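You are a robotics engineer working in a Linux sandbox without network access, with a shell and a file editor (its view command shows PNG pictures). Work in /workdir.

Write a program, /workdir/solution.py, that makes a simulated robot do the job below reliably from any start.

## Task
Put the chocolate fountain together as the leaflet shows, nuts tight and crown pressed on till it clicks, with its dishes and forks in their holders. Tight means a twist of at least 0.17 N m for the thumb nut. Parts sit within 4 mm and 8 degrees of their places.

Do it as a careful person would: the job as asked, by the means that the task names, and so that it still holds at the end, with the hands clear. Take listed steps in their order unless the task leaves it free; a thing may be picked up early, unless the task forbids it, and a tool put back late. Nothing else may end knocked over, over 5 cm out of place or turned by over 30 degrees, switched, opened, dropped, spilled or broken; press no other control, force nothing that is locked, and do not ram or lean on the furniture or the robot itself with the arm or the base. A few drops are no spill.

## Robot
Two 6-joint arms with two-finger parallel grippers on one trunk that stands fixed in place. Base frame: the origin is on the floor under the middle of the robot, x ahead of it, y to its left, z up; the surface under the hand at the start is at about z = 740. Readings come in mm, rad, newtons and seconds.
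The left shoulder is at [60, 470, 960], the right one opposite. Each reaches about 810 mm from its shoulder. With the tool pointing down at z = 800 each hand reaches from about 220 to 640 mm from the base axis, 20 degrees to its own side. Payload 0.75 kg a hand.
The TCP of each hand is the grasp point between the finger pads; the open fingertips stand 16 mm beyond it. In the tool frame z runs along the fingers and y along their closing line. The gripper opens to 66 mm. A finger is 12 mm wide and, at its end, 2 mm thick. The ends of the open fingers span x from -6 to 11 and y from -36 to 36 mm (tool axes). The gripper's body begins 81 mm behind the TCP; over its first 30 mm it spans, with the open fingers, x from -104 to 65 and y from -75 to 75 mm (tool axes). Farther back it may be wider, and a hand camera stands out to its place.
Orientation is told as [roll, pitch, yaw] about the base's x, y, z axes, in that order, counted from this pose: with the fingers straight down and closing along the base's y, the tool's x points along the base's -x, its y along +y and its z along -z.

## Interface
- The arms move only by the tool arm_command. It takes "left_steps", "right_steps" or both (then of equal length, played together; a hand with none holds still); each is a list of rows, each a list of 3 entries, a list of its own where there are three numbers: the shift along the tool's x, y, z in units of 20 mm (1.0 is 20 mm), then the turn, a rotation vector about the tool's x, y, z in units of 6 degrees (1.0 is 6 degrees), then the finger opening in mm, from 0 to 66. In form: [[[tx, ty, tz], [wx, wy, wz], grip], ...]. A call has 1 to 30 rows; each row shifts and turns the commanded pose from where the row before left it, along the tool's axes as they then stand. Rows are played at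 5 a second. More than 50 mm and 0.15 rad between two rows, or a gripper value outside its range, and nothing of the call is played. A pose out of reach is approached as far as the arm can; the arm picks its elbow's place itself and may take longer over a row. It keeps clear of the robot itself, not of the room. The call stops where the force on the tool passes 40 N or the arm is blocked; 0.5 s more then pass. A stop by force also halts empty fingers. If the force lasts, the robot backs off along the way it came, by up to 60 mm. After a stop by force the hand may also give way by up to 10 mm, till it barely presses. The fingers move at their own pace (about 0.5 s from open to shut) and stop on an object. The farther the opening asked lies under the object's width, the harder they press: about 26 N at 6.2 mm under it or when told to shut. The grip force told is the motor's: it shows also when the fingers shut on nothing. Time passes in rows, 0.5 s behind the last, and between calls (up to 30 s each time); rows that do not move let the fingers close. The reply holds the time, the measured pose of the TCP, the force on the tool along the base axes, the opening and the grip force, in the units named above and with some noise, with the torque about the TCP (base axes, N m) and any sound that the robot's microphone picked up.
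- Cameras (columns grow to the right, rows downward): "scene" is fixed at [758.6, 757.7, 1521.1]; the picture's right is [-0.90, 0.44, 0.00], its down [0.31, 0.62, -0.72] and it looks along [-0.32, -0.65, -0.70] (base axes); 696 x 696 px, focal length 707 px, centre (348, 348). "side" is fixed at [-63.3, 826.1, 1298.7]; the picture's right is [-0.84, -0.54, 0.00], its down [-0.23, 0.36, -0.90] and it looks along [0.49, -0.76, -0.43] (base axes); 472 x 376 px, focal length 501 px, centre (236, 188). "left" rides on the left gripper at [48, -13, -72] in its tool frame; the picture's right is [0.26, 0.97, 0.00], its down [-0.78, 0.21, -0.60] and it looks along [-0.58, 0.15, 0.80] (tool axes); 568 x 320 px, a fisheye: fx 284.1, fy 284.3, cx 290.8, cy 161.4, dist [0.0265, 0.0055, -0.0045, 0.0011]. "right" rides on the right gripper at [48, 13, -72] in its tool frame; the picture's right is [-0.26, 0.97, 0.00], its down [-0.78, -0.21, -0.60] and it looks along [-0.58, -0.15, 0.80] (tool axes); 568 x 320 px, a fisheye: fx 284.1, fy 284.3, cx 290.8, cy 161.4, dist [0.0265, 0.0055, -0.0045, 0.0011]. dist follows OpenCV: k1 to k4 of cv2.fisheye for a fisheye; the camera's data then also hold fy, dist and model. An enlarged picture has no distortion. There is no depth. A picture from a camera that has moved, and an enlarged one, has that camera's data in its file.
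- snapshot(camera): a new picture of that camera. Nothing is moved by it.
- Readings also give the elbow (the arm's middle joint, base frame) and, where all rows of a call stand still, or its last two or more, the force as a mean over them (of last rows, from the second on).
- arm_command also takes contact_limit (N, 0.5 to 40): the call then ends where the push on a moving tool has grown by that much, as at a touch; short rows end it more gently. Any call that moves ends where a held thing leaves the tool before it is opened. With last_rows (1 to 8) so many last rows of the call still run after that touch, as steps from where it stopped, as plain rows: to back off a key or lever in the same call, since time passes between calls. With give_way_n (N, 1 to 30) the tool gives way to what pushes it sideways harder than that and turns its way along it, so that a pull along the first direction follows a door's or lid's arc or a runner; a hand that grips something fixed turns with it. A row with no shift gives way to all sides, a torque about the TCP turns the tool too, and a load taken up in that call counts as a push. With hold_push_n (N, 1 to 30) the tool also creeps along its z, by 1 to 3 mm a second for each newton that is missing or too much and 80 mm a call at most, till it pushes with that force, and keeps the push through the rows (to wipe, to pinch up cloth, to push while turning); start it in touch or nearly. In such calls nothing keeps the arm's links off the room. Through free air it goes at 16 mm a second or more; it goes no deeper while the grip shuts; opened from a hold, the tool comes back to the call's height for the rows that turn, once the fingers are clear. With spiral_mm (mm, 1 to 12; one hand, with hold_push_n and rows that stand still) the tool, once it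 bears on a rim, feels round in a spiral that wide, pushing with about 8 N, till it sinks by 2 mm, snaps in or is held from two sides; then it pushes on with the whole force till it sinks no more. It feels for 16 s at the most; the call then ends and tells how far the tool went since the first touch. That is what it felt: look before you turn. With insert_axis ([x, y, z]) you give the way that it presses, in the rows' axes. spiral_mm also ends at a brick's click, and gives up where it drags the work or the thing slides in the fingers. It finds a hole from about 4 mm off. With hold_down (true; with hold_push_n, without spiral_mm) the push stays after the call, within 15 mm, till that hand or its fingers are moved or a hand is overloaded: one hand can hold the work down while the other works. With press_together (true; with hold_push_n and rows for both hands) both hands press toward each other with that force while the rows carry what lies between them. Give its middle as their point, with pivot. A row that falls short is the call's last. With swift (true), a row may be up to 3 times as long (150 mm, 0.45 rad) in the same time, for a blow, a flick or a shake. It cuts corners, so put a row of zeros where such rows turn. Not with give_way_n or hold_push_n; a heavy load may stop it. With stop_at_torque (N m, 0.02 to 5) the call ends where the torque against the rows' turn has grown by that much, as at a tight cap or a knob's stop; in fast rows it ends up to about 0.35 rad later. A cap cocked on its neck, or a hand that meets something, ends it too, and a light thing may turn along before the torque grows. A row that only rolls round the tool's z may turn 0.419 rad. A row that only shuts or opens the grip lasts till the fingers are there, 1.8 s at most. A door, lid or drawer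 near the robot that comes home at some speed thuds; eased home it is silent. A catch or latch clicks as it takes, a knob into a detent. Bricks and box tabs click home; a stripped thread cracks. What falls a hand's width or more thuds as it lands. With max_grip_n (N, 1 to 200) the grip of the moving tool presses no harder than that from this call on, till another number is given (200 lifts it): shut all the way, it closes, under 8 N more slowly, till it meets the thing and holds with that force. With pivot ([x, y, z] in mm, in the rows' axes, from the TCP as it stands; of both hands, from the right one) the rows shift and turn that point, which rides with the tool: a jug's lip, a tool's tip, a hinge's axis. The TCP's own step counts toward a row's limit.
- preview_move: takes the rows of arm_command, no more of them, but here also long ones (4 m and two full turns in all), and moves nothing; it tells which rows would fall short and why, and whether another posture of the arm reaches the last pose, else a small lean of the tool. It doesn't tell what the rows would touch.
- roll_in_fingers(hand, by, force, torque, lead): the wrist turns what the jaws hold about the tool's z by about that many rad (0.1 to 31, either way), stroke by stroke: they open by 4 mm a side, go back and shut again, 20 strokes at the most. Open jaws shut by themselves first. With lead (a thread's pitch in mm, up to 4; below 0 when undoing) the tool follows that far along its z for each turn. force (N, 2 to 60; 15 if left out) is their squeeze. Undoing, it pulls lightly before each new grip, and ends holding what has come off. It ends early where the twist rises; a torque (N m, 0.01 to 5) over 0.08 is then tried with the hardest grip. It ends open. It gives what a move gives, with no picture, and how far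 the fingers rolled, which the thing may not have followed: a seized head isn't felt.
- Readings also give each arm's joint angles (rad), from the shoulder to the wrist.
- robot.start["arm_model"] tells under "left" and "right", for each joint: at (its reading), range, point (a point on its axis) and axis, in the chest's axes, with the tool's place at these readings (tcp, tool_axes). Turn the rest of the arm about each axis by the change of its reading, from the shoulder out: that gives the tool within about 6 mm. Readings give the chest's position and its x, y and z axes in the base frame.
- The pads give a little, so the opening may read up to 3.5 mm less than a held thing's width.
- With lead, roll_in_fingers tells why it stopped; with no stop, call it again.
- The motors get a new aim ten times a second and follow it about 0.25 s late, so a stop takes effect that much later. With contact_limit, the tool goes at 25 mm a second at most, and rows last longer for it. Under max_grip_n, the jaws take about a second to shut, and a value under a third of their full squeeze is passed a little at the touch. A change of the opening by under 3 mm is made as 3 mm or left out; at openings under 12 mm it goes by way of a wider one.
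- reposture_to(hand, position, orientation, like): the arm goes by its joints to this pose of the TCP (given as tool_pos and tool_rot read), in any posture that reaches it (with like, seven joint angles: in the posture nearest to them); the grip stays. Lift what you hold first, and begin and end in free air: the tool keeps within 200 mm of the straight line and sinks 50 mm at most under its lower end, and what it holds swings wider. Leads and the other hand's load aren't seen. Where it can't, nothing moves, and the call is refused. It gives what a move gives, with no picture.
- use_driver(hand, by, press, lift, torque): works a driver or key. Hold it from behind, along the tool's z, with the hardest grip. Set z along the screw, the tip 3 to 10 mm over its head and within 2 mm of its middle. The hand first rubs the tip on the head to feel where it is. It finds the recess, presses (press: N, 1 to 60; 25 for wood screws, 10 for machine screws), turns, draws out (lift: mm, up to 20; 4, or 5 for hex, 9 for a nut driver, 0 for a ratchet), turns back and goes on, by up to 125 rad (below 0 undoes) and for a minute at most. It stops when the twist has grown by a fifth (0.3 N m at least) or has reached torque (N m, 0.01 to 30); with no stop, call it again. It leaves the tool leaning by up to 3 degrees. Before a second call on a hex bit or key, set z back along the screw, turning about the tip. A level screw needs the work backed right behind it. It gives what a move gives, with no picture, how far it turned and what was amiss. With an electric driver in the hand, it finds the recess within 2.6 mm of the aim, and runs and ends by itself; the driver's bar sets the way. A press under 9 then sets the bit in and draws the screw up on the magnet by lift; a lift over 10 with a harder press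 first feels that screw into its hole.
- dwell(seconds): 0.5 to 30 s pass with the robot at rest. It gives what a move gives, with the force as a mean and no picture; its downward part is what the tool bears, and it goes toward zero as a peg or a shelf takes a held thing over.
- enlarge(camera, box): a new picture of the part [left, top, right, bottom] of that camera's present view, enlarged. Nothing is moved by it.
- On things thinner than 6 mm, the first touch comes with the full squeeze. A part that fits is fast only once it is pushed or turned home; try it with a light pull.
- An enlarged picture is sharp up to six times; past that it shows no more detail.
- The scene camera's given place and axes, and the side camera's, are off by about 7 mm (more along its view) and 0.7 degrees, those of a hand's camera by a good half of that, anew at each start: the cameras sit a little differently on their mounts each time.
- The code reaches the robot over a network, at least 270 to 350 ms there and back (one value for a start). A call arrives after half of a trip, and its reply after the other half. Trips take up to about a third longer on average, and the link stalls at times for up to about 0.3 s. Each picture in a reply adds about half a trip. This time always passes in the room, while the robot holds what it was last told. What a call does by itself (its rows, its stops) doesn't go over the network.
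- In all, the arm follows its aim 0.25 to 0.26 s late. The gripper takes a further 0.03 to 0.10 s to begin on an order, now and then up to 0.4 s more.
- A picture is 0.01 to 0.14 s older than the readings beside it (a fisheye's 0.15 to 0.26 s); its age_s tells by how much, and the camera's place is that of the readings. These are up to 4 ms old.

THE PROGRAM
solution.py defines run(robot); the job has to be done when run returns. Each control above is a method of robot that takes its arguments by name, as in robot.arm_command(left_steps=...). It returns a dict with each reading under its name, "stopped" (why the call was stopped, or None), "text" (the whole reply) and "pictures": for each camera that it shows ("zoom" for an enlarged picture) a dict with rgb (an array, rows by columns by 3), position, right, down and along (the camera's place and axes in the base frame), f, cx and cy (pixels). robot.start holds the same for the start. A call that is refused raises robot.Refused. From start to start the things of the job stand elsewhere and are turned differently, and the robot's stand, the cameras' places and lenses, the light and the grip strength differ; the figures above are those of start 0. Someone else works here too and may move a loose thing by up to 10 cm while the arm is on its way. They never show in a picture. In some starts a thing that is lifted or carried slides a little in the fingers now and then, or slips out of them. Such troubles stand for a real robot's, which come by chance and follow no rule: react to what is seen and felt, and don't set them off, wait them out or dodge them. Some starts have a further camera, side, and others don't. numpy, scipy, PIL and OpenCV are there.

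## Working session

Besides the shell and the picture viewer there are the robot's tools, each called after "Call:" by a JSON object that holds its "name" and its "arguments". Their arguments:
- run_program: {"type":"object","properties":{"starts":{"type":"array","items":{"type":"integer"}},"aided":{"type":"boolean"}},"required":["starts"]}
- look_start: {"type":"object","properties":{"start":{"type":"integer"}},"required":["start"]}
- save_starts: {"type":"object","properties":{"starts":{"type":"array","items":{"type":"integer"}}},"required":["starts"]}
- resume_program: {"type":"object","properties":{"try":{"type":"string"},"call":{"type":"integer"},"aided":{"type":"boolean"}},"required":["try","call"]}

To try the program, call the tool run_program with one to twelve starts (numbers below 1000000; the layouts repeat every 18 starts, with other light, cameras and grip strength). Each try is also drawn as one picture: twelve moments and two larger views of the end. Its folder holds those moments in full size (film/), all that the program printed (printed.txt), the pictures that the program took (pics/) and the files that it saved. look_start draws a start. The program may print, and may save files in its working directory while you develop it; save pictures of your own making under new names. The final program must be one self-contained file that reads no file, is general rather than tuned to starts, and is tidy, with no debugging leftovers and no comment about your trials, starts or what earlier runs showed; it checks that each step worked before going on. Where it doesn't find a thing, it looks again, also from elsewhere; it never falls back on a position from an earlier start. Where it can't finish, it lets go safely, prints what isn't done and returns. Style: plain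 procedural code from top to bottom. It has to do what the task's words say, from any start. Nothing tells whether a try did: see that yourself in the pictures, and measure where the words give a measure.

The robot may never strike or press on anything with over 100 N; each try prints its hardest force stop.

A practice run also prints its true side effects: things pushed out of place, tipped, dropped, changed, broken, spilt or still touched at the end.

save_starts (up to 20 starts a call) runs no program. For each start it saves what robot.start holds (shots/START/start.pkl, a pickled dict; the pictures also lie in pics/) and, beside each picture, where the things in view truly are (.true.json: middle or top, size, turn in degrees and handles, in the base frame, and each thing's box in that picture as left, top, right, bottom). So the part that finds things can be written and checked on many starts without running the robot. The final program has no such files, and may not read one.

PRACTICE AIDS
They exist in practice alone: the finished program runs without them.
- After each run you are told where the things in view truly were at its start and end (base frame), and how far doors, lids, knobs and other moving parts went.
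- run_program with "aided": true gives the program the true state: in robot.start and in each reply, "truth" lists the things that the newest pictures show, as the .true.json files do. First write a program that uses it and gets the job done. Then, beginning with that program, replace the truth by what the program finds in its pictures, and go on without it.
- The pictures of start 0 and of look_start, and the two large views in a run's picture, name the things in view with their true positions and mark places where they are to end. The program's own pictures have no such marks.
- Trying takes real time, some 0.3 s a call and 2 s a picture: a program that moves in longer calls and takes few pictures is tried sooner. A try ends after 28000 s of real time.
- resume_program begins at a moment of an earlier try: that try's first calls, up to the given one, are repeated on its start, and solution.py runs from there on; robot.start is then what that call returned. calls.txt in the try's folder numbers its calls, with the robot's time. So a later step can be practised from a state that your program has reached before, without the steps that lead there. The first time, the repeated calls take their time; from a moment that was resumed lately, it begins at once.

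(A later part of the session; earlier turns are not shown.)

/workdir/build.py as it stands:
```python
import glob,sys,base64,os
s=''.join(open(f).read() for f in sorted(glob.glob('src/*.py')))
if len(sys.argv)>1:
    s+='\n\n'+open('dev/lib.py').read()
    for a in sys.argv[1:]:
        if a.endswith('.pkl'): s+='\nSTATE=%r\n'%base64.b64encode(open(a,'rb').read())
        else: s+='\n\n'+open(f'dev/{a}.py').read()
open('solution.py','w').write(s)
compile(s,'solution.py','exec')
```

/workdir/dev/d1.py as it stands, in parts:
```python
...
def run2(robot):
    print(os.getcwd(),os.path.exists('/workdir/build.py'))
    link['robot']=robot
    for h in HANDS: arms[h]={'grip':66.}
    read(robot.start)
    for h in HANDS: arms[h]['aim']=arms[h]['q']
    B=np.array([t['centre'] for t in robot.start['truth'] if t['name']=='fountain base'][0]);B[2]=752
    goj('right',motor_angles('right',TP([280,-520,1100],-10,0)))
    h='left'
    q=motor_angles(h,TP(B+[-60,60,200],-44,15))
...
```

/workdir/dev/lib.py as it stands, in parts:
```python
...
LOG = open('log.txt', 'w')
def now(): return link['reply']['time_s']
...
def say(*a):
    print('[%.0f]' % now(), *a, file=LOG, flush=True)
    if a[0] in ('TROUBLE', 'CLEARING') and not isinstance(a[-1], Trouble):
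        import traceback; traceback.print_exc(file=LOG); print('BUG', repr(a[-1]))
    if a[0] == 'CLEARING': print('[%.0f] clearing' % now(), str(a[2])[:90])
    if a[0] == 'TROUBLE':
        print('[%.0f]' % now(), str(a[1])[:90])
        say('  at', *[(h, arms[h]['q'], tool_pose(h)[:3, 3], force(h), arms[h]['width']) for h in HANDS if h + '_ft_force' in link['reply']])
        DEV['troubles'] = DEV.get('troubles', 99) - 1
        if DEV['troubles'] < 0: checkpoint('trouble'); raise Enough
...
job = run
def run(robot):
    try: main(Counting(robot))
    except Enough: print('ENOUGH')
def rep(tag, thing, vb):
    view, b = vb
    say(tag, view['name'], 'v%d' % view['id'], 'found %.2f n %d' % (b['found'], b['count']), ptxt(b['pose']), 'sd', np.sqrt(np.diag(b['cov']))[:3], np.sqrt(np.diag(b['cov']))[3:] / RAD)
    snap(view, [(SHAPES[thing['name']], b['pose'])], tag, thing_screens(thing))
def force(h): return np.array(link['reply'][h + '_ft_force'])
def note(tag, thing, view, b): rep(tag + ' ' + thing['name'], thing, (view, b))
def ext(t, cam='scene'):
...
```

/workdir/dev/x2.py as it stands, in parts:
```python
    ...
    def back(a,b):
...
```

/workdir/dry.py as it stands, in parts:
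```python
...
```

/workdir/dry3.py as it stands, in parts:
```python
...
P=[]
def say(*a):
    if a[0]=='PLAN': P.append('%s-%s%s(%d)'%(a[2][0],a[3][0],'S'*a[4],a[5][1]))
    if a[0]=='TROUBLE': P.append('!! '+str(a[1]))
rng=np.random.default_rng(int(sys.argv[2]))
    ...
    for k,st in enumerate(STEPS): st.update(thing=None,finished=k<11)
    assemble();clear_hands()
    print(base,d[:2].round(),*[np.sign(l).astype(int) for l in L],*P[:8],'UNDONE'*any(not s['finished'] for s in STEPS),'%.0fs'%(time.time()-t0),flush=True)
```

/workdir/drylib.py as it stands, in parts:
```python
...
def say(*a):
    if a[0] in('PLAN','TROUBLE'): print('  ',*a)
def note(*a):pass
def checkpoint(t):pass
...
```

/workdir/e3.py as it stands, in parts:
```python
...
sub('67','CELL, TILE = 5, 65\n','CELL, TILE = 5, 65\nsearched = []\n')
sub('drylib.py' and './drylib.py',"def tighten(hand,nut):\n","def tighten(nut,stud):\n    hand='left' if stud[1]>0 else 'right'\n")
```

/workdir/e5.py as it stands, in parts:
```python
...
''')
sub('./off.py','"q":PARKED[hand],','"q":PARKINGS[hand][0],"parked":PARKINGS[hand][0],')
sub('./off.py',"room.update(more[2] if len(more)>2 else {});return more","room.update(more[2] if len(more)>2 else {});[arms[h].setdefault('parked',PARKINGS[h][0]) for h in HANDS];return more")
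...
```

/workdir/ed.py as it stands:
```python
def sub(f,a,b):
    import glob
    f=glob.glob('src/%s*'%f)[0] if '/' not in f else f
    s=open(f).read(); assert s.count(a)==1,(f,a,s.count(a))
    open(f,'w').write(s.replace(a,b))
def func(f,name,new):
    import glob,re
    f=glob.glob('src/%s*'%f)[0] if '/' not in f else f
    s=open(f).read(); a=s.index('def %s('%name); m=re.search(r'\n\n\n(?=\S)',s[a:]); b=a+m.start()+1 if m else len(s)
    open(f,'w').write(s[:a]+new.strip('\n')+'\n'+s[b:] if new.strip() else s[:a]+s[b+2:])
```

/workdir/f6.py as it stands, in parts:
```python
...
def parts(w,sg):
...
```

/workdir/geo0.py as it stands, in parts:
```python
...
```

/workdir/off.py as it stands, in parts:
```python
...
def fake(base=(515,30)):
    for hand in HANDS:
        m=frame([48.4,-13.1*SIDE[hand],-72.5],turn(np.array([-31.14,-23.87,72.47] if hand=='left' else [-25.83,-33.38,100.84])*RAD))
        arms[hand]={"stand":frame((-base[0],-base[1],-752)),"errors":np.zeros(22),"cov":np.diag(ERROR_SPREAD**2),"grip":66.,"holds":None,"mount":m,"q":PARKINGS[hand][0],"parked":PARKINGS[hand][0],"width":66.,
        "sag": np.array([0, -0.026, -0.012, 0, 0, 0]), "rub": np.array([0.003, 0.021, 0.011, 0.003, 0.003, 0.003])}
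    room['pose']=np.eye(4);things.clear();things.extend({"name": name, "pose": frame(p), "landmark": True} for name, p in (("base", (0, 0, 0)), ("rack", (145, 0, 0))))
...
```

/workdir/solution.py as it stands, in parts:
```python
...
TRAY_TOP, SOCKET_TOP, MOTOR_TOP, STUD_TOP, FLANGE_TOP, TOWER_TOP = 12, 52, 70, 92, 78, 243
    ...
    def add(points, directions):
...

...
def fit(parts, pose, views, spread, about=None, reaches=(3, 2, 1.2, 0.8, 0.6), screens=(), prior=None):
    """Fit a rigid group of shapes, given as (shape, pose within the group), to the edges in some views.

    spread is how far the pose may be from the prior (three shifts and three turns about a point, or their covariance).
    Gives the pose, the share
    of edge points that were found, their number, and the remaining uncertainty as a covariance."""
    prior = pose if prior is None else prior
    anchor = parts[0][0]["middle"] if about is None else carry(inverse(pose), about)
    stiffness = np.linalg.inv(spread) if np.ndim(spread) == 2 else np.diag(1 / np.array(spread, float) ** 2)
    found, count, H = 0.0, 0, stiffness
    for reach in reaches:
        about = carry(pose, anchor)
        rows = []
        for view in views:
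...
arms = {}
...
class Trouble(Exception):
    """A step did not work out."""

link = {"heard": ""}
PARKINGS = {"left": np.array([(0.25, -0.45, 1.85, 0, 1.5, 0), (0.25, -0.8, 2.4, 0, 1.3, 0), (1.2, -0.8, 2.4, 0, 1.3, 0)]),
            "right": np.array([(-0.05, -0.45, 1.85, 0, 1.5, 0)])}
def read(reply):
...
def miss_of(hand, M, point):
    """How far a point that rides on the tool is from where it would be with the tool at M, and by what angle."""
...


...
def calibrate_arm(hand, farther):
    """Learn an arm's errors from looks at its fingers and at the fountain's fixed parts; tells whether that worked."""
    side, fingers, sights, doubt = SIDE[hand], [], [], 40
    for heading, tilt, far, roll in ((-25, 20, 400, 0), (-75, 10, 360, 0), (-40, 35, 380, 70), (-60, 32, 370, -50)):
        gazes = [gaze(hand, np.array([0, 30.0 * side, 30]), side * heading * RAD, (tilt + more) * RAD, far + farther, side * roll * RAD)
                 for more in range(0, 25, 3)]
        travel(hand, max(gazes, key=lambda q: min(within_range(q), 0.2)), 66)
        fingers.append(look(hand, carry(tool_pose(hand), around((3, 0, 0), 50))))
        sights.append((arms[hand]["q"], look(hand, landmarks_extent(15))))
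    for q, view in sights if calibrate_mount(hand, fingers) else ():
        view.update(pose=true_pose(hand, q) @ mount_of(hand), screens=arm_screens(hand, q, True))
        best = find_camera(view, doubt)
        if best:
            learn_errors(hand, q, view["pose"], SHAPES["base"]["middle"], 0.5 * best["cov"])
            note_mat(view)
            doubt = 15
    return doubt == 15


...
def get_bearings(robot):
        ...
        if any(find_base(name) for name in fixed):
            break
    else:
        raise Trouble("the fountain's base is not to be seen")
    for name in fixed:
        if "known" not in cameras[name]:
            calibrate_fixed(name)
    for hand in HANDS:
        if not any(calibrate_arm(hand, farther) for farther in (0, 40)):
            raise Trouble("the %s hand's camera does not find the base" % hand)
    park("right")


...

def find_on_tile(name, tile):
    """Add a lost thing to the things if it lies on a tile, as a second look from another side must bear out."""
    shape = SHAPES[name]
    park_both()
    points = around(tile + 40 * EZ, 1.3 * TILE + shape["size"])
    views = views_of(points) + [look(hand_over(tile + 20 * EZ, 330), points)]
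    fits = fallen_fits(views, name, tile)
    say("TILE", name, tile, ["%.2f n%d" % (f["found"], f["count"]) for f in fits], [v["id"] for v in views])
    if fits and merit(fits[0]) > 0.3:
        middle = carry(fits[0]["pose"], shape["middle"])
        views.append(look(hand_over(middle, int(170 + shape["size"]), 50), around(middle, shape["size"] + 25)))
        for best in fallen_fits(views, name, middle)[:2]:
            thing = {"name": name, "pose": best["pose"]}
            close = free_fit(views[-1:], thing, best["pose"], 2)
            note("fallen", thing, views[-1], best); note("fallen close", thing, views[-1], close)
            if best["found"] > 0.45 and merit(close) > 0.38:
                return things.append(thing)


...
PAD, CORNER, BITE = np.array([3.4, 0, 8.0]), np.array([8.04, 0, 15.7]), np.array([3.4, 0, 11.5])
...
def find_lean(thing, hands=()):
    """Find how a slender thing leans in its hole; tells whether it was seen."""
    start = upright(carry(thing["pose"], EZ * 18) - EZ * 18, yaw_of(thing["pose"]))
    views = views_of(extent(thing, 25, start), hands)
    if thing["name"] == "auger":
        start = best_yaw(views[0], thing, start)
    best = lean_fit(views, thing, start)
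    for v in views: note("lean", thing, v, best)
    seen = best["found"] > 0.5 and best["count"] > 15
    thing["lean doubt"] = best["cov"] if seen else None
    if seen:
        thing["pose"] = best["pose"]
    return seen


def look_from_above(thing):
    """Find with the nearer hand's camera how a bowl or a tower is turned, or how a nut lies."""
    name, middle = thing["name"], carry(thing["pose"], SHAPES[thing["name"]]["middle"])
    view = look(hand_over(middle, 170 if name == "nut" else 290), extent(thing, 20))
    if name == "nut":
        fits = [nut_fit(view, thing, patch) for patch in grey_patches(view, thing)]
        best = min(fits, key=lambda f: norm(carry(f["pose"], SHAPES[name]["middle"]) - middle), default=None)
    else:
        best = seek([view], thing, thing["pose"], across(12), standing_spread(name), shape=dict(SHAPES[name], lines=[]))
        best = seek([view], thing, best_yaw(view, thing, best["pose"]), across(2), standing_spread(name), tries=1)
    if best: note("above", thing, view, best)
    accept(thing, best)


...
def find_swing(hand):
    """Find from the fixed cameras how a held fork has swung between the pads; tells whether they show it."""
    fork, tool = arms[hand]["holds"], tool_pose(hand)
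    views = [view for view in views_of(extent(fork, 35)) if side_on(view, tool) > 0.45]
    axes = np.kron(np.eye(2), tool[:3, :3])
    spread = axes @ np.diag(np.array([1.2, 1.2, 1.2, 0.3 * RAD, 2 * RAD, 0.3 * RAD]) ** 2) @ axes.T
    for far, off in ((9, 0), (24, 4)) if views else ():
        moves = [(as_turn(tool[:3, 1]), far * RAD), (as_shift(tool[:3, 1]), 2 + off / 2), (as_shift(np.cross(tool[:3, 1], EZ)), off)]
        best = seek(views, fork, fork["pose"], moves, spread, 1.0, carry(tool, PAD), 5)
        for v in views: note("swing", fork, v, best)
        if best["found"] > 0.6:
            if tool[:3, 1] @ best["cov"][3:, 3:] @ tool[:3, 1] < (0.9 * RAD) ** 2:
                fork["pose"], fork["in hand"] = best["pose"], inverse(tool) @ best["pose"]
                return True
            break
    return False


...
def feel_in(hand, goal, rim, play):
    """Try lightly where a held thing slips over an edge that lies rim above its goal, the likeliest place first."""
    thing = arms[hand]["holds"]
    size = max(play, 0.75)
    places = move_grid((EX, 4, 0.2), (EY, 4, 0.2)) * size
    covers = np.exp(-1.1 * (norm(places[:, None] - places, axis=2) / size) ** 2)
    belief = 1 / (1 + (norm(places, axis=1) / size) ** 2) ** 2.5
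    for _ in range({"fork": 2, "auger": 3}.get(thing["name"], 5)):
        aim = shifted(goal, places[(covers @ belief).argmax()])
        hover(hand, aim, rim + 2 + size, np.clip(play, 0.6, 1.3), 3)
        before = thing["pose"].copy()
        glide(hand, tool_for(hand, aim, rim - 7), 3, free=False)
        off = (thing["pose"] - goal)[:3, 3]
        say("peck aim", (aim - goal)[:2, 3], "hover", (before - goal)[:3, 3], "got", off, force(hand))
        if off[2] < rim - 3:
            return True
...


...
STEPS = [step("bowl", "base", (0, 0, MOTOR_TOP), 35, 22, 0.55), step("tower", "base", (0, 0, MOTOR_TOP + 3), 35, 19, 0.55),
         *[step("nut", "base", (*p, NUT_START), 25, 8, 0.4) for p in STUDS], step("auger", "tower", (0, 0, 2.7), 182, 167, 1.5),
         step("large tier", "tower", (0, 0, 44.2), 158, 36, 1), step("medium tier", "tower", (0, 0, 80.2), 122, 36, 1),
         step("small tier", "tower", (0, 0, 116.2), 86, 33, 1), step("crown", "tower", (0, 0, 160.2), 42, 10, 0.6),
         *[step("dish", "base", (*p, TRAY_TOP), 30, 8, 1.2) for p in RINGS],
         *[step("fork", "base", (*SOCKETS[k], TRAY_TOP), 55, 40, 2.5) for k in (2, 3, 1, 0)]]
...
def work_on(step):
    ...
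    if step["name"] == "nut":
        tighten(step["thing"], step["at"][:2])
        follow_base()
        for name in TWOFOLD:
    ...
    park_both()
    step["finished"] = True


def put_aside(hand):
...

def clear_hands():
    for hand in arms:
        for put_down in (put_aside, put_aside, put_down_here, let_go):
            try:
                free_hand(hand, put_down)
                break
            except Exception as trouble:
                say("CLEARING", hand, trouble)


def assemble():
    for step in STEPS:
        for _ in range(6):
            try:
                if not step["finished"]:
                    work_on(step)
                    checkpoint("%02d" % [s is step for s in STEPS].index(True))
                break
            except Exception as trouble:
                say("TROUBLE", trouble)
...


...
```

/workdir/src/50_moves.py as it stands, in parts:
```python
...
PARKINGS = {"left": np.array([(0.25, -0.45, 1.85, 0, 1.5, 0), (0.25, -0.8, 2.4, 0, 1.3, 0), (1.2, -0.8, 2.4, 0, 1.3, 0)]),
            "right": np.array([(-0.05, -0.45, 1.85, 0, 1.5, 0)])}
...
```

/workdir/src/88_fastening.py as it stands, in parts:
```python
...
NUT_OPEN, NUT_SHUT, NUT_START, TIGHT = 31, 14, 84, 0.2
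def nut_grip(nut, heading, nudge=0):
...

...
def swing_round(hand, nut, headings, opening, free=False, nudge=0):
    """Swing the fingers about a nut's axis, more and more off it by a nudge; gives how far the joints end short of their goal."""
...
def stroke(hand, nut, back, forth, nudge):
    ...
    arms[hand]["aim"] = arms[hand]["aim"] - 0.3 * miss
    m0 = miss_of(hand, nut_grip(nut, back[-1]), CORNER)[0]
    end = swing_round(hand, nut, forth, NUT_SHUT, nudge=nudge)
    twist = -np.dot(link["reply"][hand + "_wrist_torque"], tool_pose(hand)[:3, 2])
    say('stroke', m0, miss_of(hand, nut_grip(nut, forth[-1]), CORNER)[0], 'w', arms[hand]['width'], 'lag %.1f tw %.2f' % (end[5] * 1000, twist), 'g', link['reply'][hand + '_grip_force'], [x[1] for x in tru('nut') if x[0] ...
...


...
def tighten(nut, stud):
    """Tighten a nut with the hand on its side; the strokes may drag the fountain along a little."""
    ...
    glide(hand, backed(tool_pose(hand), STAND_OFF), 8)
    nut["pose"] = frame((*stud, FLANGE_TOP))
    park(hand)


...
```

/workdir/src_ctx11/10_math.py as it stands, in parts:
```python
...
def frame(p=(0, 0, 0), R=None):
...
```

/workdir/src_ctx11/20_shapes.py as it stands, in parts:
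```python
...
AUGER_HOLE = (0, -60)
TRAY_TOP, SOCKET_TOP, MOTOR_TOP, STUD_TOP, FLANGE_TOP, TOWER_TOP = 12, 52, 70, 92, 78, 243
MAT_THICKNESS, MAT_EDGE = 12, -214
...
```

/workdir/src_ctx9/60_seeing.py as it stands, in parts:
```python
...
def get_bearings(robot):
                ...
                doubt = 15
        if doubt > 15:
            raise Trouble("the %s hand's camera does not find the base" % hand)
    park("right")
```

```bash
cd /workdir && cat > e4.py <<'E'
from ed import *
s=open('src/10_math.py').read()
open('src/10_math.py','w').write('''"""Put the chocolate fountain together: bowl, tower, nuts, auger, tiers, crown, dishes and forks.

All poses are 4 x 4 matrices in mm, told in the frame of the fountain's base with z = 0 on the mat. Things are found by
fitting their shapes to the edges in the pictures. The cameras and the soft arms are calibrated on the base at each start.
"""
'''+s)
sub('50','''link = {"heard": ""}
''','''def attempt(action, *arguments):
    """Carry out an action; tells whether it came through, and if not, says why."""
    try:
        action(*arguments)
    except Exception as trouble:
        print("Trouble:", trouble)  # final
        say("FAILED", action.__name__, trouble)
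        return False
    return True


link = {"heard": ""}
''')
sub('67','''            try:
                find_on_tile(name, tile)
            except Trouble as trouble:
                say("NOLOOK", trouble)
''','''            attempt(find_on_tile, name, tile)
''')
sub('60','''fixed parts; tells whether that worked."""
    side, fingers''','''fixed parts."""
    side, fingers''')
sub('60','''    return doubt == 15
''','''    if doubt > 15:
        raise Trouble("the %s hand's camera does not find the base" % hand)
''')
sub('60','''        if not any(calibrate_arm(hand, farther) for farther in (0, 40)):
            raise Trouble("the %s hand's camera does not find the base" % hand)
''','''        if not any(attempt(calibrate_arm, hand, farther) for farther in (0, 40, 20)):
            raise Trouble("the %s arm cannot be calibrated" % hand)
''')
func('90','clear_hands','''
def clear_hands():
    for hand in arms:
        for put_down in (put_aside, put_aside, put_down_here, let_go):
            if attempt(free_hand, hand, put_down):
                break
''')
func('90','assemble','''
def assemble():
    for step in STEPS:
        for _ in range(8):
            if not step["finished"] and not attempt(work_on, step):
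                clear_hands()
        if not step["finished"]:
            return
''')
sub('90','''    step["finished"] = True
''','''    step["finished"] = True
    checkpoint("%02d" % [s is step for s in STEPS].index(True))
''')
func('90','run','''
def run(robot):
    if attempt(get_bearings, robot):
        checkpoint("cal")
        assemble()
    clear_hands()
    undone = [step["name"] for step in STEPS if not step["finished"]]
    print("Not done: " + ", ".join(undone) if undone else "The fountain is complete.")
''')
sub('90','''        tighten(step["thing"], step["at"][:2])
''','''        if not step["thing"].get("tight"):
            tighten(step["thing"], step["at"][:2])
''')
sub('88','''    nut["pose"] = frame((*stud, FLANGE_TOP))
''','''    nut.update(pose=frame((*stud, FLANGE_TOP)), tight=True)
''')
sub('88','''    m0 = miss_of(hand, nut_grip(nut, back[-1]), CORNER)[0]
    end = swing_round(hand, nut, forth, NUT_SHUT, nudge=nudge)
''','''    swing_round(hand, nut, forth, NUT_SHUT, nudge=nudge)
''')
import re
s=open('src/88_fastening.py').read()
s=re.sub(r"    say\('stroke'.*\n","    say('stroke', miss_of(hand, nut_grip(nut, forth[-1]), CORNER)[0], 'w', arms[hand]['width'], 'tw %.2f' % twist, 'g', link['reply'][hand + '_grip_force'])\n",s)
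open('src/88_fastening.py','w').write(s)
sub('85','''        before = thing["pose"].copy()
''','''        before = thing["pose"].copy()  # dev
''')
sub('80','''    for v in views: note("lean", thing, v, best)
''','''    for v in views: note("lean", thing, v, best)  # dev
''')
sub('80','''    if best: note("above", thing, view, best)
''','''    if best: note("above", thing, view, best)  # dev
''')
sub('80','''v in views: note("swing", fork, v, best)
''','''v in views: note("swing", fork, v, best)  # dev
''')
sub('30','''    Gives the pose, the share
    of edge points that were found, their number, and the remaining uncertainty as a covariance."""''','''    Gives the pose, the share of edge points that were found, their number, and the remaining uncertainty as a covariance."""''')
open('build.py','w').write('''import glob,sys,base64,os,re
s=''.join(open(f).read() for f in sorted(glob.glob('src/*.py')))
if len(sys.argv)>1:
    s=''.join(l for l in s.splitlines(True) if not l.rstrip().endswith('# final'))
    s+='\\n\\n'+open('dev/lib.py').read()
    for a in sys.argv[1:]:
        if a.endswith('.pkl'): s+='\\nSTATE=%r\\n'%base64.b64encode(open(a,'rb').read())
        else: s+='\\n\\n'+open(f'dev/{a}.py').read()
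else:
    s=''.join(l.replace('  # final','') for l in s.splitlines(True) if not l.rstrip().endswith('# dev') and not re.match(r'\\s*(say|note|note_scene|checkpoint)\\(',l))
    s=re.sub(r'\\n{4,}','\\n\\n\\n',s)
compile(s,'solution.py','exec')
open('solution.py','w').write(s)
''')
sub('dev/lib.py','''    print('[%.0f]' % now(), *a, file=LOG, flush=True)
''','''    if a[0] == 'FAILED': a = {'work_on': ('TROUBLE', a[2]), 'find_on_tile': ('NOLOOK', a[2])}.get(a[1], ('CLEARING', a[1], a[2]))
    print('[%.0f]' % now(), *a, file=LOG, flush=True)
''')
sub('./drylib.py',"if a[0] in('PLAN','TROUBLE')","if a[0] in('PLAN','FAILED')")
sub('./dry3.py',"if a[0]=='TROUBLE': P.append('!! '+str(a[1]))","if a[0]=='FAILED': P.append('!! '+str(a[2]))")
E
python3 e4.py && python3 build.py && cp solution.py final_preview.py && wc solution.py && python3 - <<'E'
import ast,builtins,re
s=open('/workdir/solution.py').read();t=ast.parse(s)
defined=set(dir(builtins))
for n in ast.walk(t):
    if isinstance(n,(ast.FunctionDef,ast.ClassDef)): defined.add(n.name)
    elif isinstance(n,ast.Name) and isinstance(n.ctx,ast.Store): defined.add(n.id)
    elif isinstance(n,ast.arg): defined.add(n.arg)
    elif isinstance(n,ast.alias): defined.add(n.asname or n.name)
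    elif isinstance(n,ast.ExceptHandler) and n.name: defined.add(n.name)
loads=[n.id for n in ast.walk(t) if isinstance(n,ast.Name) and isinstance(n.ctx,ast.Load)]
print('undefined',set(loads)-defined)
top=[n.name for n in t.body if isinstance(n,ast.FunctionDef)]+[x.id for n in t.body if isinstance(n,ast.Assign) for tg in n.targets for x in ast.walk(tg) if isinstance(x,ast.Name)]
print('unused',[n for n in top if n not in loads])
for f in t.body:
    if isinstance(f,ast.FunctionDef):
        st={n.id for n in ast.walk(f) if isinstance(n,ast.Name) and isinstance(n.ctx,ast.Store)}|{a.arg for a in f.args.args};ld={n.id for n in ast.walk(f) if isinstance(n,ast.Name) and isinstance(n.ctx,ast.Load)}
        if st-ld-{'_'}: print(f.name,st-ld-{'_'})
print(max(len(l) for l in s.split('\n')))
E
cp /dev/stdin /dev/null < /dev/null; (timeout 280 python3 dry.py "[0,8]" > o1.txt 2>&1 & timeout 280 python3 dry.py "[5,9]" > o2.txt 2>&1; wait); grep -v "PLAN.*direct False" o1.txt o2.txt | cut -c1-150
```

```text
  2295  14751 108963 solution.py
undefined set()
unused ['wrap', 'run', 'TOWER_TOP']
150
o1.txt:start 0
o1.txt:Trouble: 'aim'
o1.txt:   FAILED work_on 'aim'
o1.txt:Trouble: 'aim'
o1.txt:   FAILED work_on 'aim'
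o1.txt:Trouble: 'aim'
o1.txt:   FAILED work_on 'aim'
o1.txt:Trouble: 'aim'
o1.txt:   FAILED work_on 'aim'
o1.txt:Trouble: 'aim'
o1.txt:   FAILED work_on 'aim'
o1.txt:Trouble: 'aim'
o1.txt:   FAILED work_on 'aim'
o1.txt:Trouble: 'aim'
o1.txt:   FAILED work_on 'aim'
o1.txt:Trouble: 'aim'
o1.txt:   FAILED work_on 'aim'
o1.txt: undone ['bowl', 'tower', 'nut', 'nut', 'auger', 'large tier', 'medium tier', 'small tier', 'crown', 'dish', 'dish', 'fork', 'fork', 'fork', 'f
o1.txt:start 8
o1.txt:Trouble: 'aim'
o1.txt:   FAILED work_on 'aim'
o1.txt:Trouble: 'aim'
o1.txt:   FAILED work_on 'aim'
o1.txt:Trouble: 'aim'
o1.txt:   FAILED work_on 'aim'
o1.txt:Trouble: 'aim'
o1.txt:   FAILED work_on 'aim'
o1.txt:Trouble: 'aim'
o1.txt:   FAILED work_on 'aim'
o1.txt:Trouble: 'aim'
o1.txt:   FAILED work_on 'aim'
o1.txt:Trouble: 'aim'
o1.txt:   FAILED work_on 'aim'
o1.txt:Trouble: 'aim'
o1.txt:   FAILED work_on 'aim'
o1.txt: undone ['bowl', 'tower', 'nut', 'nut', 'auger', 'large tier', 'medium tier', 'small tier', 'crown', 'dish', 'dish', 'fork', 'fork', 'fork', 'f
o2.txt:start 5
o2.txt:Trouble: 'aim'
o2.txt:   FAILED work_on 'aim'
o2.txt:Trouble: 'aim'
o2.txt:   FAILED work_on 'aim'
o2.txt:Trouble: 'aim'
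o2.txt:   FAILED work_on 'aim'
o2.txt:Trouble: 'aim'
o2.txt:   FAILED work_on 'aim'
o2.txt:Trouble: 'aim'
o2.txt:   FAILED work_on 'aim'
o2.txt:Trouble: 'aim'
o2.txt:   FAILED work_on 'aim'
o2.txt:Trouble: 'aim'
o2.txt:   FAILED work_on 'aim'
o2.txt:Trouble: 'aim'
o2.txt:   FAILED work_on 'aim'
o2.txt: undone ['bowl', 'tower', 'nut', 'nut', 'auger', 'large tier', 'medium tier', 'small tier', 'crown', 'dish', 'dish', 'fork', 'fork', 'fork', 'f
o2.txt:start 9
o2.txt:Trouble: 'aim'
o2.txt:   FAILED work_on 'aim'
o2.txt:Trouble: 'aim'
o2.txt:   FAILED work_on 'aim'
o2.txt:Trouble: 'aim'
o2.txt:   FAILED work_on 'aim'
o2.txt:Trouble: 'aim'
o2.txt:   FAILED work_on 'aim'
o2.txt:Trouble: 'aim'
o2.txt:   FAILED work_on 'aim'
o2.txt:Trouble: 'aim'
o2.txt:   FAILED work_on 'aim'
o2.txt:Trouble: 'aim'
o2.txt:   FAILED work_on 'aim'
o2.txt:Trouble: 'aim'
o2.txt:   FAILED work_on 'aim'
o2.txt: undone ['bowl', 'tower', 'nut', 'nut', 'auger', 'large tier', 'medium tier', 'small tier', 'crown', 'dish', 'dish', 'fork', 'fork', 'fork', 'f
cp: '/dev/stdin' and '/dev/null' are the same file
```

```bash
cd /workdir && python3 - <<'E'
from ed import *
sub('./off.py','"q":PARKINGS[hand][0],','"q":PARKINGS[hand][0],"aim":PARKINGS[hand][0],')
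func('10','wrap','')
sub('20','STUD_TOP, FLANGE_TOP, TOWER_TOP = 12, 52, 70, 92, 78, 243','STUD_TOP, FLANGE_TOP = 12, 52, 70, 92, 78')
E
(timeout 280 python3 dry.py "[0,8]" > o1.txt 2>&1 & timeout 280 python3 dry.py "[5,9]" > o2.txt 2>&1; wait); grep -hv "PLAN.*direct False" o1.txt o2.txt | cut -c1-150 | head -40; python3 build.py full
```

```text
start 0
   PLAN nut left relay False [-218.05  165.     -3.95] [-180.  100.    1.]
   strokes [ -67. -113.]
   PLAN nut left relay False [-207.  215.    0.] [-180.   40.    0.]
   strokes [103.  67.]
   PLAN fork left relay False [143.  58.   0.] [ -64. -124.   12.]
 undone [] 122s rows 3703
start 8
   PLAN nut left relay False [-224.  222.    1.] [-115.5   260.      9.25]
   strokes [ -67. -113.]
   PLAN nut left relay False [-206.  288.    0.] [-180. -120.    0.]
   strokes [103.  67.]
   PLAN fork left relay False [143.  58.   0.] [ -64. -124.   12.]
 undone [] 130s rows 3675
start 5
   strokes [ -67. -113.]
   strokes [113.  67.]
 undone [] 56s rows 3209
start 9
   PLAN nut left relay False [-221.  140.   -0.] [-155.5   240.      9.25]
   strokes [ -67. -107.]
   PLAN nut left relay False [-171.  378.    0.] [-180.  120.    0.]
   strokes [113.  67.]
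 undone [] 96s rows 3411
```

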